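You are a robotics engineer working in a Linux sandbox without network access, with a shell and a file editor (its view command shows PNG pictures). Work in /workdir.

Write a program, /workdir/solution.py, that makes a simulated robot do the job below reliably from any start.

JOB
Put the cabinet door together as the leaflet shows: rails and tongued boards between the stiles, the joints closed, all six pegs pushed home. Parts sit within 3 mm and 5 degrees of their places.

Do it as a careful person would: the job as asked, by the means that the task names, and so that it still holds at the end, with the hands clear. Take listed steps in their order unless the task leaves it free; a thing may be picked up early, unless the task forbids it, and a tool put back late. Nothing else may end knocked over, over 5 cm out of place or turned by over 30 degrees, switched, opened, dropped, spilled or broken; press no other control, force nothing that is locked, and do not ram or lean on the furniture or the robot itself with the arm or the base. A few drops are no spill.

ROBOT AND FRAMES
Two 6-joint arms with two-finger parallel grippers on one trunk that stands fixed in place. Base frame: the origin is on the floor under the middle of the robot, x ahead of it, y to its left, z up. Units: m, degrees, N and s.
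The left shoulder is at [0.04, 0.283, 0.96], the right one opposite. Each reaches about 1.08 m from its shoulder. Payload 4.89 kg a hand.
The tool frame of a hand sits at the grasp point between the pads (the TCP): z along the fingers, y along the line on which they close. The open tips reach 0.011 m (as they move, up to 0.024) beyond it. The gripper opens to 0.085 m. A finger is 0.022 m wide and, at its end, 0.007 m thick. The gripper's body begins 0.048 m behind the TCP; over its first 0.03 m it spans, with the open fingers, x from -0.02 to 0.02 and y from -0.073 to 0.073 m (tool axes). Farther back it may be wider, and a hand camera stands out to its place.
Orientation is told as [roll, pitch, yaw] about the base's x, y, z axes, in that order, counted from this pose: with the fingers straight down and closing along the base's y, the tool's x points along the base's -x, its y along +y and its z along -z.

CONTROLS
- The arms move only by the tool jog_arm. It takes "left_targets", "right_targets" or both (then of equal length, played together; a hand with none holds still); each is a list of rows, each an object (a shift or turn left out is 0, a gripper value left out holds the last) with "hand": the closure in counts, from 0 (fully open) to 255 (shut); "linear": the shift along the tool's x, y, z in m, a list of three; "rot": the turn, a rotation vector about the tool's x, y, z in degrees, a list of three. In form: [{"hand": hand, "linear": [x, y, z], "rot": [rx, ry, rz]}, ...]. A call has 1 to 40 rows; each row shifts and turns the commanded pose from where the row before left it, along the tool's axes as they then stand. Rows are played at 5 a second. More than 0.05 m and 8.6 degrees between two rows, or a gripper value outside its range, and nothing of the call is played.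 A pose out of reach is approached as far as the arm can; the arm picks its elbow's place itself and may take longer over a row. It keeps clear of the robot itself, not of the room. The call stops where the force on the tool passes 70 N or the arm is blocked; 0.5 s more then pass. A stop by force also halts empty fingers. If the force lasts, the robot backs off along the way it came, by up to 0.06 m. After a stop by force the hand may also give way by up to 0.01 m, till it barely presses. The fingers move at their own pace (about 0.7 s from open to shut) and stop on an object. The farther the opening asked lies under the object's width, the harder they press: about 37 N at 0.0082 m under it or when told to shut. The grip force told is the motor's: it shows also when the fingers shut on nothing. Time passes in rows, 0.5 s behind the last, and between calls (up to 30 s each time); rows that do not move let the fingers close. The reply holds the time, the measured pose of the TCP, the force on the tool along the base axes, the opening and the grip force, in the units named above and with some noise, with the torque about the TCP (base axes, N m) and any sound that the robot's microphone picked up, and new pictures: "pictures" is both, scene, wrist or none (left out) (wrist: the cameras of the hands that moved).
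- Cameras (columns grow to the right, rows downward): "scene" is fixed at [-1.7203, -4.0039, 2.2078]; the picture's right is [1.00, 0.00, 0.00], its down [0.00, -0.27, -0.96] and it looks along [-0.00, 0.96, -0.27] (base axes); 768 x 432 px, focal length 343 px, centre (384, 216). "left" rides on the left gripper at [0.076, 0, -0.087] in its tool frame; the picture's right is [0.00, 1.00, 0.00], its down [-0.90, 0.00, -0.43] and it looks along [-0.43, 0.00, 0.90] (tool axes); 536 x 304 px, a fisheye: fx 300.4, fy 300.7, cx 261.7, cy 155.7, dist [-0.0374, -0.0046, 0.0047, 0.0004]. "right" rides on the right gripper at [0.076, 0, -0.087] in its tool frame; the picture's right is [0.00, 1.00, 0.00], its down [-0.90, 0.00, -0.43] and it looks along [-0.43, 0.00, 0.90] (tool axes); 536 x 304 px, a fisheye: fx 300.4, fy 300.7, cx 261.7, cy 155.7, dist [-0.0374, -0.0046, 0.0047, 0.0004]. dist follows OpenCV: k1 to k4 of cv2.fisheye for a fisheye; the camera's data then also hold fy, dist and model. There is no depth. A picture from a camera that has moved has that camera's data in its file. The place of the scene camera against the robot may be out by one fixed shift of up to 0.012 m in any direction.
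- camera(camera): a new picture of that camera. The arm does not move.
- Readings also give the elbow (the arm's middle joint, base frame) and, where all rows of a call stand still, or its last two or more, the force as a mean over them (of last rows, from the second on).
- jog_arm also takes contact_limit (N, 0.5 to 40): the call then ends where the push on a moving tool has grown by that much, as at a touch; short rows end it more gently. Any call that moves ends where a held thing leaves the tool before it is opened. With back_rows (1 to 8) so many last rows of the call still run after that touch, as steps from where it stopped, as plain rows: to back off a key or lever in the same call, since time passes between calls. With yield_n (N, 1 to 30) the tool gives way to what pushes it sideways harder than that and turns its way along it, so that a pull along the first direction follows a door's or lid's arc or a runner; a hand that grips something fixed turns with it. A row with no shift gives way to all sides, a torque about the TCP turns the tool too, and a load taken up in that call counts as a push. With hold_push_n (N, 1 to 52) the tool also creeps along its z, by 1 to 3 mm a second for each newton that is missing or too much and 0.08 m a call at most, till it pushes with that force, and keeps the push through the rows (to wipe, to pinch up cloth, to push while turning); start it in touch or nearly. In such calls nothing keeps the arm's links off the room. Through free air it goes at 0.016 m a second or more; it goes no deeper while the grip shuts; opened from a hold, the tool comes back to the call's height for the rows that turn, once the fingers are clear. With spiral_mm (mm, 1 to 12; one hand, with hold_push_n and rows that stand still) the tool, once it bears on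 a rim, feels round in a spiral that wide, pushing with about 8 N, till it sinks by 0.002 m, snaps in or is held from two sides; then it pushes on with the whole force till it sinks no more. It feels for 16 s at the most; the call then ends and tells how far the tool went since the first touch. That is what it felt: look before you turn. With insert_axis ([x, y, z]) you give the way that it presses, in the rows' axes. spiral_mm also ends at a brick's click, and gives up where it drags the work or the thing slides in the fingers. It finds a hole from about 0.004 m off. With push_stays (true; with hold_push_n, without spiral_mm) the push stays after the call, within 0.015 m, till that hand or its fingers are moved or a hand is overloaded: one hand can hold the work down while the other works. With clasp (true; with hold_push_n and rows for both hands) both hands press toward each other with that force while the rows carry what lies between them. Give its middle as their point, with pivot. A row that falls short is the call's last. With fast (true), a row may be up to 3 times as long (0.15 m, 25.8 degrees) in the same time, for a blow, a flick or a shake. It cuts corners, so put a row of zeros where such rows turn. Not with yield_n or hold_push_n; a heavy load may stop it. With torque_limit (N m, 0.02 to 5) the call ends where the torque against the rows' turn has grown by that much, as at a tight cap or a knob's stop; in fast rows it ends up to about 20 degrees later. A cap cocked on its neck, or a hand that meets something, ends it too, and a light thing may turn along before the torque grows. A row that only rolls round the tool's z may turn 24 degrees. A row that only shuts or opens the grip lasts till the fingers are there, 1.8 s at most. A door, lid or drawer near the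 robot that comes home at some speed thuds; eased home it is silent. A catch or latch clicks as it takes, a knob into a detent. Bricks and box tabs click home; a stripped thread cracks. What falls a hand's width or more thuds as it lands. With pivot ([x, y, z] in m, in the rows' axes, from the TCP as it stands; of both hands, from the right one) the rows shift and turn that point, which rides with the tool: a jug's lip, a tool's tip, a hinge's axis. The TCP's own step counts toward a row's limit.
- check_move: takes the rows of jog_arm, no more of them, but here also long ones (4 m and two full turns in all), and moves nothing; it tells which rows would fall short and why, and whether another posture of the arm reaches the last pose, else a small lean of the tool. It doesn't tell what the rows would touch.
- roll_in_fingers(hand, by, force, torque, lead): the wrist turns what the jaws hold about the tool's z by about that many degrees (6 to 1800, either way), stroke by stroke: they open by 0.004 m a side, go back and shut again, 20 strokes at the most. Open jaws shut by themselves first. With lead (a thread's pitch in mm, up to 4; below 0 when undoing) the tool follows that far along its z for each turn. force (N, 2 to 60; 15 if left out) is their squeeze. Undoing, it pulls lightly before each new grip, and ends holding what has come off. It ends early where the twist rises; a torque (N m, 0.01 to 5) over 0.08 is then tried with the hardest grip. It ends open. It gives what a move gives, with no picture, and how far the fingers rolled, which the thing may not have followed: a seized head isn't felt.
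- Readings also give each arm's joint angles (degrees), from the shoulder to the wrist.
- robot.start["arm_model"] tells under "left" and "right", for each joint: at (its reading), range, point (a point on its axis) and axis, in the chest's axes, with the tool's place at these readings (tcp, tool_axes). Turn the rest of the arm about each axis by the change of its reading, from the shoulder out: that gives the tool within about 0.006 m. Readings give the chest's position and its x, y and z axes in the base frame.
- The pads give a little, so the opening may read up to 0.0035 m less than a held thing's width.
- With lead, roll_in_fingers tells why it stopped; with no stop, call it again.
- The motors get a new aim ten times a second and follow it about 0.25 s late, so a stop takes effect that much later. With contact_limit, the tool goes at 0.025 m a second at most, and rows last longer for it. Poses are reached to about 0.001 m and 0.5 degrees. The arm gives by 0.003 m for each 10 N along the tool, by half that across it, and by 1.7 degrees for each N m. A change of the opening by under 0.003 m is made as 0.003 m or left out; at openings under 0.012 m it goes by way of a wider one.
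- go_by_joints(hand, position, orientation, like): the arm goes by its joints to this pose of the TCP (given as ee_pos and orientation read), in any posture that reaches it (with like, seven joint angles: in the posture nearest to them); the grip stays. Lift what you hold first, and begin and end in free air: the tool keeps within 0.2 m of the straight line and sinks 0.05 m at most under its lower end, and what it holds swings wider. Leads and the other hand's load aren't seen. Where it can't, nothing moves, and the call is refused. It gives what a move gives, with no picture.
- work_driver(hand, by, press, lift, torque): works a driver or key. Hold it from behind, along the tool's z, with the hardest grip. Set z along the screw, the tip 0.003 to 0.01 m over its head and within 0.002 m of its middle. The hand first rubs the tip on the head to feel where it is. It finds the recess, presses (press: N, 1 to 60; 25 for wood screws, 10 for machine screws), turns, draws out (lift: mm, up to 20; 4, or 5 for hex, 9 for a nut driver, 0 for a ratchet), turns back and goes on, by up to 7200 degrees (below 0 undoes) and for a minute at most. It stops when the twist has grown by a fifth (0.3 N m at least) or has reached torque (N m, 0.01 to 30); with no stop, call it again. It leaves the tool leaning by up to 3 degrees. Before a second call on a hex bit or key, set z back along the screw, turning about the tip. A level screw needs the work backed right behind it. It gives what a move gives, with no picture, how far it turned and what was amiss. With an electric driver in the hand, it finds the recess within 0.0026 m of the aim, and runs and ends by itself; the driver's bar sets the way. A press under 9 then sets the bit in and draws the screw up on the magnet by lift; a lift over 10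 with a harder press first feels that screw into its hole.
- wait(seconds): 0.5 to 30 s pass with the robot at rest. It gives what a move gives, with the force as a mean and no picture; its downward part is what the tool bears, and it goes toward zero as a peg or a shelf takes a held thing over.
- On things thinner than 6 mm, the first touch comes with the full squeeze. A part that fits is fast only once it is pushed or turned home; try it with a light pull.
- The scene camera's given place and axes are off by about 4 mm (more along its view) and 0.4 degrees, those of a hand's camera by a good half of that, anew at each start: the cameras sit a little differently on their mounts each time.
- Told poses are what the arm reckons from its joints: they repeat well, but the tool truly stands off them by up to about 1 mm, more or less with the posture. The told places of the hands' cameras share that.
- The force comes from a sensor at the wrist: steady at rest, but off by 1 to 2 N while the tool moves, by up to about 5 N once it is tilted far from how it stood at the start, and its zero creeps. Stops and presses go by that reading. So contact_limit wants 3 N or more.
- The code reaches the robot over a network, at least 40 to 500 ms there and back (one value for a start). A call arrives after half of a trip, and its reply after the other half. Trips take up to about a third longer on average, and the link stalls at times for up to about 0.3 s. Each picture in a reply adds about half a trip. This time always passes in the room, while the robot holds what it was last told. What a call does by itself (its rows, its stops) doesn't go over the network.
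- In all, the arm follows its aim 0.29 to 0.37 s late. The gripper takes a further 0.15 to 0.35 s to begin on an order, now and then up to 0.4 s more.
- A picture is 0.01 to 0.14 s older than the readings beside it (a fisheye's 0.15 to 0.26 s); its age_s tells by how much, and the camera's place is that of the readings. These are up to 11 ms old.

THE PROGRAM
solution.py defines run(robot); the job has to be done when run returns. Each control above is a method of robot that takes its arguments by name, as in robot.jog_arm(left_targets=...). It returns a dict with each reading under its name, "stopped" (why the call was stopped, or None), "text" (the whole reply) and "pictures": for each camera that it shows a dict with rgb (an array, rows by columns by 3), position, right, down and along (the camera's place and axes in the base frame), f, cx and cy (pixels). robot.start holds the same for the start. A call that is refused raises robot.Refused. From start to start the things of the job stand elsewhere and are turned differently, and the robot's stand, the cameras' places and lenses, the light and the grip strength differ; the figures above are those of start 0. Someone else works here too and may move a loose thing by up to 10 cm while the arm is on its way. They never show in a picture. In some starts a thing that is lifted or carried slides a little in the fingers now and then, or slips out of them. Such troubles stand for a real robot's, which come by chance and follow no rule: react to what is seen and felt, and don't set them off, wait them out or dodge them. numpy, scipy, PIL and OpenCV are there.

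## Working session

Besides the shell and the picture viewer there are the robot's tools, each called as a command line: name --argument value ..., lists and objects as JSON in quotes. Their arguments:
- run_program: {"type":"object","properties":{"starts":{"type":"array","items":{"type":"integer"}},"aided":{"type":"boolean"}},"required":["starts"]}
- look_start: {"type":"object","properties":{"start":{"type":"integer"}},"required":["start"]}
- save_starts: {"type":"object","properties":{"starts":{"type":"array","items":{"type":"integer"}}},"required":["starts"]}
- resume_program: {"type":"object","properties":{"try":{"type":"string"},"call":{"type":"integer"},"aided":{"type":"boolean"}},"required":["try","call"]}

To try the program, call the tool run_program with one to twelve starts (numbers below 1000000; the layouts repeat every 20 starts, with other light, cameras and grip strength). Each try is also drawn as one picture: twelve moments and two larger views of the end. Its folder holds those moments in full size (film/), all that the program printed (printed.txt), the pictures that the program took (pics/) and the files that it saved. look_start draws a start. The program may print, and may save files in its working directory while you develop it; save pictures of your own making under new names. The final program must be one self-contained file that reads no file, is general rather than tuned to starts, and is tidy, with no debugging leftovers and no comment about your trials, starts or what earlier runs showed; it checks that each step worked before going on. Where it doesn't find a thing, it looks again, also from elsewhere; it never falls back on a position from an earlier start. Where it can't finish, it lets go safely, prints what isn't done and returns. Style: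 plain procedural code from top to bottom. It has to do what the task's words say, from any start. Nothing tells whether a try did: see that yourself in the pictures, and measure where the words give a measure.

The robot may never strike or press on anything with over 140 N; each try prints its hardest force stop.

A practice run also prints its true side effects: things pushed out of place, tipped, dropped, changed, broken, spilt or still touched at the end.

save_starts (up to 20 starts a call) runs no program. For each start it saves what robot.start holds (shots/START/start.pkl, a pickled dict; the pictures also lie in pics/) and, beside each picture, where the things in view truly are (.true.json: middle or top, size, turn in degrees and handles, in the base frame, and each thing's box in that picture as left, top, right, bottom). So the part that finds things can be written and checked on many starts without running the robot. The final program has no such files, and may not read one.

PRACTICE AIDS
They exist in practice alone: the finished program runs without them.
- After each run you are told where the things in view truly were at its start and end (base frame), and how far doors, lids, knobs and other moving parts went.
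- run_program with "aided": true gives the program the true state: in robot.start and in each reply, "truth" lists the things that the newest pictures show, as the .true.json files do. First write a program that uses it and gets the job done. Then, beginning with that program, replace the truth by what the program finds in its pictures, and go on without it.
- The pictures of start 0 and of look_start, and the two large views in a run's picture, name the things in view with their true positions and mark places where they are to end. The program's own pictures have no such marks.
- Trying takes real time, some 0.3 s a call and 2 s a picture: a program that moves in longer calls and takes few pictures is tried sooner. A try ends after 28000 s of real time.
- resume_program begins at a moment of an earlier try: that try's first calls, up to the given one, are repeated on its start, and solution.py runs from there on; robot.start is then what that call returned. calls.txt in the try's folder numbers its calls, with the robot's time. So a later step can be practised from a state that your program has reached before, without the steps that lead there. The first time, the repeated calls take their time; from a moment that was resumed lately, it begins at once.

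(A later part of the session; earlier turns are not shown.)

run_program --starts '[1,5,18]' --aided true

```text
start 1: the program ran to its end; ended at 750 s after 303 calls; force stops 0; side effects: none; picture: runs/021_start1/film.png
truly, at the start (base frame, m): plain door stile middle [0.877, -0.043, 0.751], turned 119.0 degrees; knobbed door stile middle [0.685, -0.029, 0.764], turned -83.0 degrees; door rail middle [0.878, 0.207, 0.751], turned -103.0 degrees; door rail middle [0.929, 0.312, 0.751], turned -91.0 degrees; door rail middle [0.93, 0.392, 0.751], turned -83.0 degrees; tongued board middle [0.709, -0.27, 0.749], turned -91.0 degrees; tongued board middle [0.747, -0.396, 0.749], turned -69.0 degrees; tongued board middle [0.895, -0.263, 0.749], turned -96.0 degrees; tongued board middle [0.957, -0.389, 0.749], turned -61.0 degrees; door peg middle [0.701, 0.434, 0.768], turned -93.0 degrees; door peg middle [0.699, 0.396, 0.768], turned -93.0 degrees; door peg middle [0.697, 0.358, 0.768], turned -93.0 degrees; door peg middle [0.695, 0.32, 0.768], turned -93.0 degrees; door peg middle [0.693, 0.282, 0.768], turned -93.0 degrees; door peg middle [0.691, 0.244, 0.768], turned -93.0 degrees; peg block middle [0.696, 0.339, 0.75], turned -93.0 degrees
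truly, at the end (base frame, m): plain door stile middle [0.657, -0.027, 0.751], turned 89.0 degrees; knobbed door stile middle [0.801, -0.489, 0.764], turned -180.0 degrees; door rail middle [0.743, 0.119, 0.751], turned -91.0 degrees; door rail middle [0.739, -0.029, 0.751], turned -91.0 degrees; door rail middle [0.736, -0.175, 0.751], turned -90.0 degrees; tongued board middle [0.709, -0.27, 0.749], turned -91.0 degrees; tongued board middle [0.747, -0.396, 0.749], turned -69.0 degrees; tongued board middle [0.877, -0.134, 0.749], turned -91.0 degrees; tongued board middle [0.957, -0.389, 0.749], turned -61.0 degrees; leaflet middle [1.182, 0.021, 0.873], turned -83.0 degrees
the fingers landed on something; trying again
the fingers landed on something; trying again
the fingers landed on something; trying again
the fingers landed on something; trying again
the fingers landed on something; trying again
the fingers landed on something; trying again
the fingers landed on something; trying again
, way.width)
    ~~~~~~~~^^^^^^^^^^^^^^^^^^^^^^^^
  File "solution.py", line 1012, in close_in
    raise Trouble("the fingers landed on something")
<run_path>.Trouble: the fingers landed on something

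calls 303 real 606

start 5: the program ran to its end; ended at 580 s after 276 calls; force stops 0; side effects: none; picture: runs/021_start5/film.png
truly, at the start (base frame, m): plain door stile middle [0.919, -0.062, 0.751], turned -94.0 degrees; knobbed door stile middle [0.782, -0.102, 0.764], turned 99.0 degrees; door rail middle [0.848, 0.163, 0.751], turned -94.0 degrees; door rail middle [0.829, 0.243, 0.751], turned -93.0 degrees; door rail middle [0.975, 0.38, 0.751], turned -83.0 degrees; tongued board middle [0.724, -0.332, 0.749], turned -81.0 degrees; tongued board middle [0.735, -0.457, 0.749], turned -77.0 degrees; tongued board middle [1.018, -0.308, 0.749], turned -107.0 degrees; tongued board middle [0.971, -0.446, 0.749], turned -91.0 degrees; door peg middle [0.666, 0.364, 0.768], turned -85.0 degrees; door peg middle [0.669, 0.326, 0.768], turned -85.0 degrees; door peg middle [0.673, 0.288, 0.768], turned -85.0 degrees; door peg middle [0.676, 0.251, 0.768], turned -85.0 degrees; door peg middle [0.68, 0.213, 0.768], turned -85.0 degrees; door peg middle [0.683, 0.175, 0.768], turned -85.0 degrees; peg block middle [0.674, 0.27, 0.75], turned -85.0 degrees
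truly, at the end (base frame, m): plain door stile middle [0.654, -0.068, 0.751], turned 90.0 degrees; knobbed door stile middle [0.801, -0.534, 0.764], turned -180.0 degrees; door rail middle [0.737, 0.079, 0.751], turned -91.0 degrees; door rail middle [0.736, -0.068, 0.751], turned -90.0 degrees; door rail middle [0.735, -0.217, 0.751], turned -91.0 degrees; tongued board middle [0.735, -0.168, 0.749], turned -89.0 degrees; tongued board middle [0.735, -0.457, 0.749], turned -77.0 degrees; tongued board middle [1.018, -0.308, 0.749], turned -107.0 degrees; tongued board middle [0.971, -0.446, 0.749], turned -91.0 degrees; door peg middle [0.676, 0.251, 0.768], turned -85.0 degrees; door peg middle [0.68, 0.213, 0.768], turned -85.0 degrees; door peg middle [0.683, 0.175, 0.768], turned -85.0 degrees; peg block middle [0.674, 0.27, 0.75], turned -85.0 degrees; leaflet middle [1.092, -0.018, 0.873], turned -83.0 degrees
the rail slipped on the way; trying again
the fingers landed on something; trying again
the rail is not where it was; trying again
the rail slipped on the way; trying again
there is no way for the right hand; trying again
there is no way for the right hand; trying again
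there is no way for the right hand; trying again
there is no way for the right hand; trying again
there is no way for the right hand; trying again
there is no way for the right hand; trying again
there is no way for the right hand; trying again
^^^^^^^^^^^^^^^^^^^^^^^^^^^^^^^^^^^^^^^^^^^^
  File "solution.py", line 682, in travel
    raise Trouble(f"there is no way for the {hand} hand")
<run_path>.Trouble: there is no way for the right hand

calls 276 real 492

start 18: the program ran to its end; ended at 325 s after 168 calls; force stops 0; side effects: none; picture: runs/021_start18/film.png
truly, at the start (base frame, m): plain door stile middle [0.729, 0.521, 0.751], turned -32.0 degrees; knobbed door stile middle [0.648, 0.359, 0.764], turned 114.0 degrees; door rail middle [0.559, 0.658, 0.751], turned -44.0 degrees; door rail middle [0.501, 0.711, 0.751], turned -52.0 degrees; door rail middle [0.478, 0.829, 0.751], turned -47.0 degrees; tongued board middle [0.839, 0.215, 0.749], turned -43.0 degrees; tongued board middle [0.884, 0.142, 0.749], turned -34.0 degrees; tongued board middle [1.086, 0.35, 0.749], turned -23.0 degrees; door peg middle [0.337, 0.675, 0.768], turned -60.0 degrees; door peg middle [0.356, 0.642, 0.768], turned -60.0 degrees; door peg middle [0.375, 0.609, 0.768], turned -60.0 degrees; door peg middle [0.394, 0.576, 0.768], turned -60.0 degrees; door peg middle [0.414, 0.543, 0.768], turned -60.0 degrees; door peg middle [0.433, 0.511, 0.768], turned -60.0 degrees; peg block middle [0.385, 0.593, 0.75], turned -60.0 degrees
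truly, at the end (base frame, m): plain door stile middle [0.613, 0.31, 0.751], turned 135.0 degrees; knobbed door stile middle [0.788, 0.506, 0.764], turned 135.0 degrees; door rail middle [0.568, 0.473, 0.751], turned -46.0 degrees; door rail middle [0.598, 0.563, 0.758], turned -47.0 degrees; door rail middle [0.478, 0.829, 0.751], turned -47.0 degrees; tongued board middle [0.839, 0.215, 0.749], turned -43.0 degrees; tongued board middle [0.884, 0.142, 0.749], turned -34.0 degrees; tongued board middle [0.98, 0.387, 0.749], turned -39.0 degrees; tongued board middle [1.086, 0.35, 0.749], turned -23.0 degrees; door peg middle [0.337, 0.675, 0.768], turned -60.0 degrees; door peg middle [0.356, 0.642, 0.768], turned -60.0 degrees; door peg middle [0.375, 0.609, 0.768], turned -60.0 degrees; door peg middle [0.394, 0.576, 0.768], turned -60.0 degrees; door peg middle [0.414, 0.543, 0.768], turned -60.0 degrees; door peg middle [0.433, 0.511, 0.768], turned -60.0 degrees; peg block middle [0.385, 0.593, 0.75], turned -60.0 degrees
the rail slipped on the way; trying again
a rail is not to be found; trying again
the rail is not where it was; trying again
the rail is not where it was; trying again
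the rail is not where it was; trying again
the rail is not where it was; trying again
the rail is not where it was; trying again
 in hover_over
    view = look_here(hand, part)
  File "solution.py", line 872, in look_here
    raise Trouble(f"the {part.kind} is not where it was")
<run_path>.Trouble: the rail is not where it was

calls 168 real 297
```

```bash
cd /workdir && ls && wc -l src/*.py && cat src/00_head.py src/10_arm.py
```

```text
dev
pics
runs
shots
solution.py
src
start0
  200 src/00_head.py
  200 src/10_arm.py
  211 src/20_vision.py
   96 src/30_route.py
  193 src/40_find.py
  257 src/50_handle.py
  264 src/60_fit.py
  107 src/70_pegs.py
   46 src/90_run.py
 1574 total
"""Assembles the cabinet door: stile, three rails, four boards, knobbed stile, six pegs.

The hand cameras find the parts by fitting their known outlines to the pictures. The door
is built flat at the bench's near edge: one hand backs it up while the other presses.

A part's pose is (x, y, yaw) on the bench. Its own x runs along its length, and the groove
of a stile faces its own +y. A pose of a tool is a 4 x 4 frame. Units: m, radians and N.
"""
import functools
import itertools
from dataclasses import dataclass
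from types import SimpleNamespace

import cv2
import numpy as np
from scipy.ndimage import gaussian_filter1d, map_coordinates
from scipy.spatial.transform import Rotation

UP = np.array([0.0, 0.0, 1.0])
DEGREE = np.pi / 180
HANDS = ("left", "right")
SIDE = {"left": 1, "right": -1}
OTHER = {"left": "right", "right": "left"}

# Length, width and height of the parts, and their details.
SIZE = {
    "plain stile": (0.352, 0.044, 0.022),
    "knobbed stile": (0.352, 0.044, 0.022),
    "peg block": (0.228, 0.048, 0.020),
    "rail": (0.180, 0.044, 0.022),
    "board": (0.136, 0.051, 0.0155),
}
COUNT = {"plain stile": 1, "knobbed stile": 1, "peg block": 1, "rail": 3, "board": 4}
JOINTS = (-0.148, 0.0, 0.148)
HOLE_Y, HOLE_RADIUS = 0.006, 0.0053
KNOB = (0.074, -0.003, 0.045)
SHOULDER, TENON_HOLE, TENON_WIDTH, TENON_TOP, TENON_TIP = 0.060, 0.076, 0.030, 0.0155, 0.0135
SLOTS = (-0.095, -0.057, -0.019, 0.019, 0.057, 0.095)
PEG_LENGTH, PEG_WIDTH, PEG_TOP_IN_BLOCK = 0.036, 0.010, 0.046

# What the program knows at the moment; filled in by run().
S = SimpleNamespace()


class Trouble(Exception):
    """A step did not work out."""


@dataclass(eq=False)
class Part:
    """A loose part, or the plain stile with all that has been joined to it."""
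    kind: str
    pose: np.ndarray
    boxes: list
    points: np.ndarray
    normals: np.ndarray
    lost: bool = False


# ---------------------------------------------------------------- geometry

def wrap(angle, period=2 * np.pi):
    return (angle + period / 2) % period - period / 2


def heading(angle):
    return np.stack([np.cos(angle), np.sin(angle), 0 * angle], -1)


def bearing(vector):
    return np.arctan2(vector[..., 1], vector[..., 0])


def turn(angle):
    c, s = np.cos(angle), np.sin(angle)
    return np.array([[c, -s, 0], [s, c, 0], [0, 0, 1.0]])


def to_world(pose, points):
    """Points of a part, with heights above the bench, in the base frame."""
    return np.asarray(points, float) @ turn(pose[2]).T + [pose[0], pose[1], S.bench]


def to_local(pose, points):
    return (np.asarray(points, float) - [pose[0], pose[1], S.bench]) @ turn(pose[2])


def compose(pose, offset):
    x, y, _ = to_world(pose, [offset[0], offset[1], 0])
    return np.array([x, y, pose[2] + offset[2]])


def relative(pose, other):
    x, y, _ = to_local(pose, [other[0], other[1], 0])
    return np.array([x, y, wrap(other[2] - pose[2])])


def centre_of(part):
    return to_world(part.pose, [0, 0, 0])


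def box_corners(box):
    return np.array(list(itertools.product(*zip(*box))))


def box_points(box, spacing):
    ticks = [np.linspace(low, high, int(np.ceil((high - low) / spacing)) + 1) for low, high in zip(*box)]
    return np.stack(np.meshgrid(*ticks), -1).reshape(-1, 3)


def corners_of(part):
    return to_world(part.pose, np.concatenate([box_corners(box) for box in part.boxes]))


def covered(parts, points):
    """Which points lie, seen from above, on one of these parts."""
    inside = np.zeros(np.shape(points)[:-1], bool)
    for part in parts:
        local = to_local(part.pose, points)[..., :2]
        for low, high in part.boxes:
            inside |= ((local > low[:2]) & (local < high[:2])).all(-1)
    return inside


# ---------------------------------------------------------------- parts

def post(x, y, radius, height):
    return (x - radius, y - radius, 0), (x + radius, y + radius, height)


def boxes_of(kind):
    """The solid of a part as boxes (low corner, high corner) in its own frame."""
    length, width, height = SIZE[kind]
    if kind in ("rail", "board"):
        end = TENON_WIDTH if kind == "rail" else width
        return [((-SHOULDER, -width / 2, 0), (SHOULDER, width / 2, height)),
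                ((-length / 2, -end / 2, 0), (length / 2, end / 2, TENON_TIP))]
    boxes = [((-length / 2, -width / 2, 0), (length / 2, width / 2, height))]
    if kind == "knobbed stile":
        boxes.append(post(KNOB[0], KNOB[1], 0.014, 0.048))
    if kind == "peg block":
        boxes += [post(x, 0, 0.006, PEG_TOP_IN_BLOCK) for x in SLOTS]
    return boxes


def holes_of(kind):
    if kind.endswith("stile"):
        return np.array([(x, HOLE_Y, SIZE[kind][2]) for x in JOINTS])
    if kind == "rail":
        return np.array([(x, 0, TENON_TOP) for x in (-TENON_HOLE, TENON_HOLE)])
    return np.zeros((0, 3))


def outline_of(kind):
    """Points on the top edges of a part, and at each the direction from light to dark."""
    length, width, height = SIZE[kind]
    x, y, t = length / 2, width / 2, TENON_WIDTH / 2
    if kind == "rail":
        lines = [((SHOULDER, y), (-SHOULDER, y), height), ((x, -t), (x, t), TENON_TIP),
                 ((x, t), (SHOULDER, t), TENON_TOP), ((SHOULDER, -t), (x, -t), TENON_TOP),
                 ((SHOULDER, t), (SHOULDER, y), height), ((SHOULDER, -y), (SHOULDER, -t), height)]
    elif kind == "board":
        lines = [((SHOULDER, y), (-SHOULDER, y), height), ((x, -y), (x, y), TENON_TIP)]
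    else:
        lines = [((x, y), (-x, y), height), ((x, -y), (x, y), height)]
    points, normals = [], []
    for (a, b, z), sign in itertools.product(lines, (1, -1)):
        a, b = sign * np.array(a), sign * np.array(b)
        span = np.linalg.norm(b - a)
        along = (b - a) / span
        for s in np.linspace(0.0025, span - 0.0025, max(2, int(span / (0.004 if span > 0.06 else 0.002)))):
            points.append([*(a + along * s), z])
            normals.append([along[1], -along[0], 0])
    for hole, angle in itertools.product(holes_of(kind), np.arange(16) * np.pi / 8):
        points.append(hole + HOLE_RADIUS * heading(angle))
        normals.append(-heading(angle))
    return np.array(points), np.array(normals)


def new_part(kind, pose):
    return Part(kind, np.array(pose, float), boxes_of(kind), *outline_of(kind))


def parts_of(kind):
    return [part for part in S.parts if part.kind == kind]


def parts_but(*others):
    return [part for part in S.parts if part not in others]


def known_parts(without=None):
    return [part for part in S.parts if not part.lost and part is not without]


def touches(parts, points, normals):
    """Which points of an outline lie on or right beside one of these parts."""
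    return covered(parts, points) | covered(parts, points + 0.0045 * normals)


# ---------------------------------------------------------------- arms

FINGERS_DOWN = np.diag([-1.0, 1.0, -1.0])
ARM_BASE = {hand: np.array([0.06, 0.42 * SIDE[hand], 0.96]) for hand in HANDS}
CAMERA = np.array([0.076, 0, -0.087])
OPEN, SHUT = 0.0853, 0.0
OPENINGS = (0, 0.0089, 0.0111, 0.0181, 0.032, 0.045, 0.0522, 0.0583, 0.0684, 0.0724, 0.0853)
CLOSURES = (255, 230, 220, 200, 160, 120, 100, 80, 50, 40, 0)
FINGER_HALF = 0.011
LANDING_ERROR = np.diag([0.0003] * 3 + [0.15 * DEGREE] * 3) ** 2


def finger_reach(width):
    """How far the finger tips stand beyond the TCP at an opening."""
    return np.interp(width, [0.018, 0.032, 0.044, 0.052, 0.068, 0.085], [0.024, 0.0233, 0.0219, 0.0206, 0.0168, 0.011])


def finger_boxes(width):
    """The fingers and their links as boxes in the tool frame."""
    tip, half, boxes = finger_reach(width), width / 2, []
    for low, high in (((-FINGER_HALF, half, tip - 0.015), (FINGER_HALF, half + 0.008, tip)),
                      ((-FINGER_HALF, half, tip - 0.038), (FINGER_HALF, half + 0.015, tip - 0.015)),
                      ((-0.018, half - 0.006, tip - 0.06), (0.018, half + 0.031, tip - 0.038)),
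                      ((-0.02, max(half - 0.025, 0), -0.078), (0.02, half + 0.032, tip - 0.052))):
        boxes += [(low, high), ((low[0], -high[1], low[2]), (high[0], -low[1], high[2]))]
    return boxes


@functools.lru_cache
def hand_points(width):
    """Points all over the fingers, the gripper's body and the camera."""
    body = [((-0.045, -0.065, -0.24), (0.045, 0.065, -0.078)), ((0.04, -0.025, -0.125), (0.098, 0.025, -0.074))]
    return np.concatenate([box_points(box, 0.012) for box in finger_boxes(width)] + [box_points(box, 0.024) for box in body])


def make_frame(position, axes):
    frame = np.eye(4)
    frame[:3, :3], frame[:3, 3] = axes, position
    return frame


def part_frame(pose):
    return make_frame([pose[0], pose[1], S.bench], turn(pose[2]))


def tool_frame(position, yaw, ahead=0.0, aside=0.0):
    """A pose of the tool whose fingers lean away from its camera (ahead) and to its left (aside)."""
    return make_frame(position, turn(yaw) @ Rotation.from_rotvec([aside, -ahead, 0]).as_matrix() @ FINGERS_DOWN)


def leaning_frame(yaw, lean, toward):
    """A pose of the tool at the origin whose fingers lean toward a bearing."""
    return tool_frame(np.zeros(3), yaw, lean * np.cos(toward - yaw), lean * np.sin(toward - yaw))


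def shifted(frames, shift):
    frames = np.array(frames)
    frames[..., :3, 3] += shift
    return frames


def transform(frames, points):
    return points @ np.swapaxes(frames[..., :3, :3], -1, -2) + frames[..., None, :3, 3]


def posture(hand, frames):
    """The arm's bearing, its stretch, the height of its first wrist joint and the roll of its last."""
    wrist = frames[..., :3, 3] - 0.242 * frames[..., :3, 2] - ARM_BASE[hand]
    swing = bearing(wrist) + SIDE[hand] * np.arcsin(0.134 / np.maximum(np.linalg.norm(wrist[..., :2], axis=-1), 0.134))
    link = np.cross(frames[..., :3, 2], heading(swing + np.pi / 2))
    link /= np.linalg.norm(link, axis=-1, keepdims=True)
    wrist = wrist - 0.1 * link
    stretch = np.hypot(np.sum(wrist * heading(swing), -1), wrist[..., 2])
    roll = np.arctan2(np.sum(link * frames[..., :3, 1], -1), -np.sum(link * frames[..., :3, 0], -1))
    return swing, stretch, wrist[..., 2] + ARM_BASE[hand][2], roll


def slack(hand, frames):
    """How far the arm stays from its limits at these poses; below 0 is out of reach."""
    _, stretch, height, roll = posture(hand, frames)
    return np.min([0.808 - stretch, stretch - 0.22, height - S.bench - 0.115, 0.2 * (165 * DEGREE - np.abs(roll))], axis=0)


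def arm_balls(hand, frame):
    """Balls (x, y, z, radius) that fill an arm whose tool is at this pose."""
    swing, stretch, height, _ = posture(hand, frame)
    base, inward, (x, _, z, tcp) = ARM_BASE[hand], -SIDE[hand] * heading(swing + np.pi / 2), frame[:3].T
    rise = np.arcsin(np.clip((height - base[2]) / stretch, -1, 1))
    bend = np.arccos(np.clip((0.425 ** 2 + stretch ** 2 - 0.392 ** 2) / (2 * 0.425 * stretch), -1, 1))
    wrist, elbow = (base + length * (np.cos(angle) * heading(swing) + np.sin(angle) * UP)
                    for length, angle in ((stretch, rise), (0.425, rise + bend)))
    links = [(base + 0.138 * inward, elbow + 0.138 * inward, 0.088), (elbow + 0.138 * inward, elbow, 0.07),
             (elbow, wrist, 0.06), (wrist, wrist + 0.134 * inward, 0.055), (wrist + 0.134 * inward, tcp - 0.242 * z, 0.06),
             (tcp - 0.242 * z, tcp - 0.05 * z, 0.058), (tcp - 0.1 * z, tcp - 0.1 * z + 0.076 * x, 0.028)]
    return np.concatenate([np.linspace([*a, radius], [*b, radius], 10) for a, b, radius in links])


def arm_gap(hand, frames, other_frames):
    """The least room between the two arms, each at any of its poses."""
    a, b = (np.concatenate([arm_balls(h, frame) for frame in poses]) for h, poses in ((hand, frames), (OTHER[hand], other_frames)))
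    return (np.linalg.norm(a[:, None, :3] - b[:, :3], axis=-1) - a[:, None, 3] - b[:, 3]).min()


def tool_numbers(hand, frame):
    """Position, yaw and leans as tool_frame takes them, with the yaw counted as the wrist turns."""
    x, y, z = frame[:3, 2]
    level = np.hypot(x, y) + 1e-12
    lean = np.array([x, y, 0]) / level * np.arctan2(level, -z)
    yaw = bearing(-Rotation.from_rotvec(np.cross(lean, -UP)).apply(frame[:3, 0]))
    swing, _, _, roll = posture(hand, frame)
    return np.array([*frame[:3, 3], swing - roll + wrap(yaw - swing + roll), *(lean @ turn(yaw))[:2]])


def line(hand, start, end, step=0.04):
    """Poses in even steps from after start up to end."""
    a, b = tool_numbers(hand, start), tool_numbers(hand, end)
    count = max(np.linalg.norm((b - a)[:3]) / step, np.linalg.norm((b - a)[3:]) / (7 * DEGREE), 1)
    return [tool_frame(numbers[:3], *numbers[3:]) for numbers in np.linspace(a, b, int(np.ceil(count)) + 1)[1:]]


def tool_pose(hand):
    axes = Rotation.from_euler("xyz", S.reading[hand + "_orientation"], degrees=True).as_matrix() @ FINGERS_DOWN
    return make_frame(S.reading[hand + "_ee_pos"], axes)


def tool_force(hand):
    return np.array(S.reading[hand + "_contact_force"])


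def opening(hand):
    return S.reading[hand + "_gripper_width"]


def miss(hand):
    """How far the tool stands from its aim: a shift and a turn."""
    aim, pose = S.aim[hand], tool_pose(hand)
    return np.concatenate([pose[:3, 3] - aim[:3, 3], Rotation.from_matrix(pose[:3, :3] @ aim[:3, :3].T).as_rotvec()])


def reset_aim(hand):
    S.aim[hand] = tool_pose(hand)
    S.doubt[hand] = 20 * LANDING_ERROR, S.aim[hand][:3, 3]


def refine_aim(hand):
    """Rows count from the commanded pose. Averaging the landings in free air tells where that really is."""
    (doubt, place), aim = S.doubt[hand], S.aim[hand]
    lever = np.eye(6)
    lever[:3, 3:] = np.cross(aim[:3, 3] - place, np.eye(3))
    doubt = lever @ doubt @ lever.T + 0.02 * LANDING_ERROR
    gain = doubt @ np.linalg.inv(doubt + LANDING_ERROR)
    change = gain @ miss(hand)
    S.aim[hand] = make_frame(aim[:3, 3] + change[:3], Rotation.from_rotvec(change[3:]).as_matrix() @ aim[:3, :3])
    S.doubt[hand] = doubt - gain @ doubt, aim[:3, 3]


def move(hand, frames, width=None, **options):
    """Plays the poses as rows, and tells whether the tool got to the last one without a stop."""
    closure = {} if width is None else {"hand": int(round(np.interp(width, OPENINGS, CLOSURES)))}
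    for first in range(0, len(frames), 40):
        rows, aim = [], S.aim[hand]
        for frame in frames[first:first + 40]:
            step, aim = np.linalg.inv(aim) @ frame, frame
            rot = Rotation.from_matrix(step[:3, :3]).as_rotvec(degrees=True)
            rows.append({"linear": step[:3, 3].round(7).tolist(), "rot": rot.round(5).tolist(), **closure})
        S.reading = S.robot.jog_arm(**{hand + "_targets": rows}, **options)
        S.aim[hand] = aim
        if S.reading["stopped"]:
            for each in HANDS:
                reset_aim(each)
            harmless = "left the tool" in S.reading["stopped"] and not S.held[hand]
            return harmless and resume(hand, frames[first:], width, **options)
        give, off = np.linalg.norm(tool_force(hand)), miss(hand)
        if np.linalg.norm(off[:3]) > 0.004 + 0.0004 * give or np.linalg.norm(off[3:]) > (2.5 + 0.15 * give) * DEGREE:
            reset_aim(hand)
            return False
    return True


def resume(hand, frames, width, **options):
    """Goes on with a move that ended only because empty fingers came off something they had been touching."""
    nearest = np.argmin([np.linalg.norm((frame - S.aim[hand])[:3]) for frame in frames])
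    return move(hand, line(hand, S.aim[hand], frames[nearest]) + list(frames[nearest + 1:]), width, **options)


def go(hand, target, step=0.04, width=None, **options):
    """A straight move."""
    return move(hand, line(hand, S.aim[hand], target, step), width, **options)


def set_fingers(hand, width):
    move(hand, [S.aim[hand]], width)


def touch_down(hand, frame):
    """Lowers the tool gently on to what it should meet near this pose, and tells whether it met it."""
    return not move(hand, line(hand, S.aim[hand], shifted(frame, 0.008 * UP), 0.005)
                    + line(hand, shifted(frame, 0.008 * UP), shifted(frame, -0.009 * UP), 0.0012), contact_limit=4)
```

```bash
cd /workdir && cat src/20_vision.py src/30_route.py
```

```text
# ---------------------------------------------------------------- pictures

WOOD_LIGHT = np.float32([0.35, 0.85, -0.2])


def make_view(picture, hand, frame, width):
    """A hand camera's picture with all that the fitting needs."""
    rgb = picture["rgb"].astype(np.float32)
    u, _, v = np.linalg.svd([picture["right"], picture["down"], picture["along"]])
    view = SimpleNamespace(hand=hand, rgb=rgb, light=cv2.GaussianBlur(np.maximum(rgb @ WOOD_LIGHT, 0), (0, 0), 0.6),
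                           told_position=np.array(picture["position"]), told_axes=u @ v, dist=picture["dist"],
                           focal=np.array([picture["f"], picture["fy"]]), centre=np.array([picture["cx"], picture["cy"]]))
    correct_view(view)
    hidden = np.zeros(rgb.shape[:2], np.uint8)
    for box in finger_boxes(width):
        pixels = project(view, transform(frame, box_corners(box)))
        cv2.fillConvexPoly(hidden, cv2.convexHull(np.round(pixels).astype(np.int32)), 1)
    view.clear = 1 - cv2.dilate(hidden, np.ones((13, 13), np.uint8))
    view.clear[:2] = view.clear[-2:] = view.clear[:, :2] = view.clear[:, -2:] = 0
    return view


def correct_view(view):
    """Applies the measured error of the camera's mount: a shift and a turn in its own axes."""
    mount = S.mount[view.hand]
    view.position = view.told_position + mount[:3] @ view.told_axes
    view.axes = Rotation.from_rotvec(mount[3:]).as_matrix().T @ view.told_axes


def project(view, points):
    local = (points - view.position) @ view.axes.T
    radius = np.hypot(local[..., 0], local[..., 1]) + 1e-12
    angle = np.minimum(np.arctan2(radius, local[..., 2]), 1.5)
    k, square = view.dist, angle ** 2
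    bent = angle * (1 + square * (k[0] + square * (k[1] + square * (k[2] + square * k[3]))))
    return local[..., :2] * (bent / radius)[..., None] * view.focal + view.centre


def sample(image, pixels, order=1):
    return map_coordinates(image, [pixels[..., 1], pixels[..., 0]], order=order, mode="nearest")


def in_sight(view, points, parts=()):
    """Which points are in the picture and hidden neither by the fingers nor by these parts."""
    seen = sample(view.clear, project(view, points), 0) > 0
    for part in parts:
        start = to_local(part.pose, points)
        ray = to_local(part.pose, view.position) - start
        ray[np.abs(ray) < 1e-9] = 1e-9
        for low, high in part.boxes:
            a, b = (np.array(low) - start) / ray, (np.array(high) - start) / ray
            enter, leave = np.minimum(a, b).max(-1), np.maximum(a, b).min(-1)
            seen &= (leave < np.maximum(enter, 0.004)) | (enter > 1)
    return seen


def visible_outline(view, part, others):
    """The points and normals of a part's outline at which a view should show an edge."""
    points, normals = to_world(part.pose, part.points), part.normals @ turn(part.pose[2]).T
    keep = in_sight(view, points) & (view.position[2] - S.bench > 0.35 * np.linalg.norm(points - view.position, axis=1))
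    points, normals = points[keep], normals[keep]
    near = [p for p in others if p is not part and np.linalg.norm(p.pose[:2] - part.pose[:2]) < 0.4]
    keep = ~touches(near, points, normals)
    for out in (-0.003, 0, 0.003):
        keep &= in_sight(view, points + out * normals + 0.0003 * UP, near + [part])
    return points[keep], normals[keep]


def find_edges(view, points, normals, reach):
    """Looks for edges within reach of these outline points.

    Gives how far each edge is off (pixels), how that changes as the point moves,
    and whether an edge was found at all.
    """
    pixels = project(view, points)
    slopes = np.stack([(project(view, points + 1e-5 * axis) - pixels) / 1e-5 for axis in np.eye(3)], -1)
    along = np.einsum("nij,nj->ni", slopes, np.cross(UP, normals))
    across = along[:, ::-1] * [1, -1] / np.linalg.norm(along, axis=1, keepdims=True)
    scale = np.einsum("ni,nij,nj->n", across, slopes, normals)
    across *= np.sign(scale)[:, None]
    limit = np.clip(np.abs(scale) * reach, 1.5, 14)
    steps = np.arange(-34, 35) * 0.5
    profiles = sample(view.light, pixels[:, None] + steps[:, None] * across[:, None])
    falls = -gaussian_filter1d(profiles, 1.2, axis=1, order=1) * 2
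    peaks = (falls >= np.roll(falls, 1, 1)) & (falls > np.roll(falls, -1, 1)) & (np.abs(steps) <= limit[:, None])
    best = np.argmax(falls * peaks * (1 - 0.5 * (steps / limit[:, None]) ** 2), axis=1).clip(1, len(steps) - 2)
    rows = np.arange(len(points))
    before, peak, after = (falls[rows, best + i] for i in (-1, 0, 1))
    offsets = steps[best] + 0.25 * (before - after) / np.minimum(before - 2 * peak + after, -1e-6)
    found = peaks[rows, best] & (peak > 0.038 * profiles[rows, best] + 1)
    return offsets, np.einsum("ni,nij->nj", across, slopes), found


def fit(views, parts, others=(), calibrate=False, reaches=(0.007, 0.004, 0.002, 0.002)):
    """Moves the parts' poses onto the edges in the pictures.

    With calibrate, the errors of the camera mounts are fitted as well.
    """
    size = 3 * len(parts) + 12
    for reach in reaches:
        blocks = []
        for view, (i, part) in itertools.product(views, enumerate(parts)):
            points, normals = visible_outline(view, part, [*parts, *others])
            offsets, slopes, found = find_edges(view, points, normals, reach)
            points, offsets, slopes = points[found], offsets[found], slopes[found]
            rows = np.zeros((len(points), size))
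            rows[:, 3 * i:3 * i + 2] = slopes[:, :2]
            rows[:, 3 * i + 2] = np.cross(points - centre_of(part), slopes)[:, 2]
            if calibrate:
                k = size - 12 + 6 * HANDS.index(view.hand)
                rows[:, k:k + 3] = -slopes @ view.axes.T
                rows[:, k + 3:k + 6] = -np.cross(points - view.position, slopes) @ view.axes.T
            blocks.append((rows, offsets))
        rows, offsets = (np.concatenate(block) for block in zip(*blocks))
        stiffness = np.concatenate([np.tile([1e5, 1e5, 1e3], len(parts)), np.full(12, 1e6)])
        pull = np.zeros(size)
        if calibrate:
            pull[-12:] = -np.concatenate([S.mount[hand] for hand in HANDS])
        step = np.zeros(size)
        for spread in np.geomspace(reach * 700, 0.4, 5):
            weighted = rows.T / (1 + ((offsets - rows @ step) / spread) ** 2)
            step = np.linalg.solve(weighted @ rows + np.diag(stiffness), weighted @ offsets + stiffness * pull)
        for i, part in enumerate(parts):
            part.pose = part.pose + step[3 * i:3 * i + 3]
        if calibrate:
            for hand, change in zip(HANDS, step[-12:].reshape(2, 6)):
                S.mount[hand] = S.mount[hand] + change
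            for view in views:
                correct_view(view)


def match(views, part, others):
    """How well the pictures bear out a part's pose, along and across it (0 to 1), and how much of it they show."""
    hits, totals, most = np.zeros(2), np.zeros(2), 0
    for view in views:
        points, normals = visible_outline(view, part, others)
        offsets, slopes, found = find_edges(view, points, normals, 0.002)
        near = np.abs(offsets) < np.maximum(1.0, 0.0014 * np.abs(np.sum(slopes * normals, 1)))
        way = np.abs(normals @ turn(part.pose[2]))[:, :2] > 0.7
        hits, totals, most = hits + way[found & near].sum(0), totals + way.sum(0), max(most, len(points))
    shares = [hit / total for hit, total in zip(hits, totals) if total >= 8]
    return min(shares, default=0.0), most / len(part.points) * (len(shares) == 2)


def shade(views, part, spots):
    """How bright spots on a part are against its top, or NaN where no view shows them."""
    points = to_world(part.pose, np.reshape(spots, (-1, 3)))
    top = to_world(part.pose, part.points - 0.004 * part.normals)
    shades = np.full(len(points), np.nan)
    for view in sorted(views, key=lambda v: -np.linalg.norm(v.position[:2] - part.pose[:2])):
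        shown = top[in_sight(view, top)]
        if len(shown) > 20:
            light = sample(view.light, project(view, points)) / np.median(sample(view.light, project(view, shown)))
            shades = np.where(in_sight(view, points), light, shades)
    return shades


def plane_grid(centre, half, step, height):
    ticks = np.arange(-half, half, step)
    return np.stack(np.broadcast_arrays(centre[0] + ticks[None], centre[1] + ticks[:, None], S.bench + height), -1)


def rectified(view, image, grid):
    """A picture laid onto a level grid, and how much each cell counts."""
    u, v = np.moveaxis(project(view, grid).astype(np.float32), -1, 0)
    clear = cv2.remap(view.clear, u, v, cv2.INTER_NEAREST)
    distance = np.linalg.norm(grid - view.position, axis=-1)
    weight = cv2.erode(clear, np.ones((5, 5), np.uint8)) * ((view.position[2] - grid[..., 2]) / distance ** 2) ** 4
    return cv2.remap(image, u, v, cv2.INTER_LINEAR, borderMode=cv2.BORDER_REPLICATE), weight.astype(np.float32)


def mosaic(views, grid):
    """The logarithm of the colours on a level grid, or NaN where no view shows it."""
    colours, total = np.zeros(grid.shape), np.zeros(grid.shape[:2])
    for view in views:
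        image, weight = rectified(view, np.log(view.rgb + 10), grid)
        colours, total = colours + image * weight[..., None] ** 2, total + weight ** 2
    return colours / np.where(total > 0, total, np.nan)[..., None]


def likely_poses(views, part, centre, radius, count):
    """The poses around a place at which the outline of a part best matches the pictures."""
    step, size = 0.0025, np.linalg.norm(part.points[:, :2], axis=1).max()
    grid = plane_grid(centre, radius + size, step, SIZE[part.kind][2] - 0.002)
    slopes, total = np.zeros((2, *grid.shape[:2]), np.float32), np.zeros(grid.shape[:2], np.float32)
    for view in views:
        image, weight = rectified(view, np.log(view.light + 10), grid)
        slope = np.array(np.gradient(cv2.GaussianBlur(image, (0, 0), 0.8))[::-1])
        slopes += weight * slope / np.sqrt((slope ** 2).sum(0) + 0.06 ** 2)
        total += weight
    slopes = [cv2.GaussianBlur(slope / (total + 1e-9), (0, 0), 0.7) for slope in slopes]
    half, lopsided = int(size / step) + 4, abs(part.points[:, 1].mean()) > 0.005
    score, best_yaw = np.full(total.shape, -1, np.float32), np.zeros(total.shape)
    for yaw in np.arange(0, np.pi * (1 + lopsided), 0.006 / size):
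        cells = np.round(part.points @ turn(yaw).T / step).astype(int) + half
        likeness = 0
        for axis, slope in enumerate(slopes):
            kernel = np.zeros((2 * half + 1, 2 * half + 1), np.float32)
            np.add.at(kernel, (cells[:, 1], cells[:, 0]), -(part.normals @ turn(yaw).T)[:, axis] / len(cells))
            likeness = likeness + cv2.filter2D(slope, -1, kernel, borderType=cv2.BORDER_CONSTANT)
        best_yaw[likeness > score] = yaw
        score = np.maximum(score, likeness)
    score[(np.linalg.norm(grid[..., :2] - centre[:2], axis=-1) > radius) | covered(known_parts(part), grid)] = -1
    poses = []
    while len(poses) < count and score.max() > 0.15:
        cell = np.unravel_index(score.argmax(), score.shape)
        poses.append(np.array([*grid[cell][:2], best_yaw[cell]]))
        score[np.linalg.norm(grid[..., :2] - grid[cell][:2], axis=-1) < 0.02] = -1
    return poses


# ---------------------------------------------------------------- ways through the air

HOVER = 0.075
MAP_CORNER, MAP_SHAPE, TALL = np.array([-0.6, -1.4]), (2200, 2800), 255


def map_cells(points):
    """The cells, a millimetre wide, of the maps of the room."""
    cells = np.clip((points[..., :2] - MAP_CORNER) * 1000, 0, np.array(MAP_SHAPE) - 1).astype(np.int32)
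    return cells[..., 0], cells[..., 1]


def paint(room, points, value):
    x, y = map_cells(points)
    cv2.fillConvexPoly(room, cv2.convexHull(np.stack([y, x], -1)), value)


def grown(box, along, across):
    return tuple(np.add(corner, [sign * along, sign * across, 0]) for corner, sign in zip(box, (-1, 1)))


def height_map(parts):
    """How high (mm) these parts, and the things that don't belong to the job, stand on the bench."""
    heights = S.obstacles.copy()
    boxes = [(box, part.pose) for part in parts for box in part.boxes]
    for box, pose in sorted(boxes, key=lambda entry: entry[0][1][2]):
        paint(heights, to_world(pose, box_corners(grown(box, 0.001, 0.001))), round(box[1][2] * 1000))
    return heights


def clearance(frames, points, heights):
    """How far the lowest of these points of the tool stays above the things on the bench."""
    world = transform(frames, points)
    return (world[..., 2] - S.bench - heights[map_cells(world)] / 1000).min(-1)


def route(hand, start, end, points, heights, gap=0.025):
    """Poses that lead up, across with a gap over all things, and down; None if there is no such way.

    Where the straight way is barred, the tool makes its turn nearer to its arm.
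    """
    middle = (start[:3, 3] + end[:3, 3]) / 2
    inward = [S.hub - middle] + [(home(hand)[:3, 3] - middle) * share for share in (0.3, 0.6)]
    detours = [[make_frame(middle + way * [1, 1, 0], frame[:3, :3]) for frame in (start, end)] for way in inward]
    for detour in [[]] + detours:
        corners = [start, *detour, end]
        across = np.array([start] + [f for a, b in zip(corners, corners[1:]) for f in line(hand, a, b, 0.015)])
        level = (across[:, 2, 3] - clearance(across, points, heights)).max() + gap
        corners = [start] + [shifted(frame, max(level - frame[2, 3], 0) * UP) for frame in corners] + [end]
        frames = []
        for a, b in zip(corners, corners[1:]):
            if not np.allclose(a, b):
                frames += line(hand, a, b) + [b]
        frames.append(end)
        if level < S.bench + 0.2 and slack(hand, np.array(frames)).min() > min(slack(hand, start), 0) - 0.004:
            return frames
    return None


def home(hand):
    """Where a hand waits, out of the other's way."""
    x, y, _ = ARM_BASE[hand] + turn(S.ahead) @ [0.42, -0.05 * SIDE[hand], 0]
    return tool_frame([x, y, S.bench + 0.26], S.ahead)


def travel(hand, target, width=OPEN, alone=True):
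    """Takes an empty hand through the air. The other one goes home first, unless both work together and have room."""
    stand_back(hand)
    frames = route(hand, S.aim[hand], target, hand_points(OPEN), height_map(S.parts))
    if frames is None:
        raise Trouble(f"there is no way for the {hand} hand")
    if alone or arm_gap(hand, frames, [S.aim[OTHER[hand]]]) < min(arm_gap(hand, [S.aim[hand]], [S.aim[OTHER[hand]]]), 0.003):
        park(OTHER[hand])
    if not move(hand, frames + [target], width):
        raise Trouble(f"the {hand} hand did not get through")
    refine_aim(hand)


def stand_back(hand):
    """If the hand stands behind the door, it makes up for what it has given way, and then comes off."""
    if S.backing and S.backing[0] == hand:
        (_, frame), S.backing = S.backing, None
        clear = shifted(frame, -0.008 * outward())
        move(hand, line(hand, S.aim[hand], frame, 0.003) + [frame, frame, clear, clear]
             + line(hand, clear, shifted(clear, HOVER * UP), 0.025))


def park(hand):
    if np.linalg.norm((S.aim[hand] - home(hand))[:3, 3]) > 0.03:
        stand_back(hand)
        frames = route(hand, S.aim[hand], home(hand), hand_points(OPEN), height_map(S.parts))
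        if frames is None or not move(hand, frames, OPEN):
            raise Trouble(f"the {hand} hand did not get home")
        refine_aim(hand)
```

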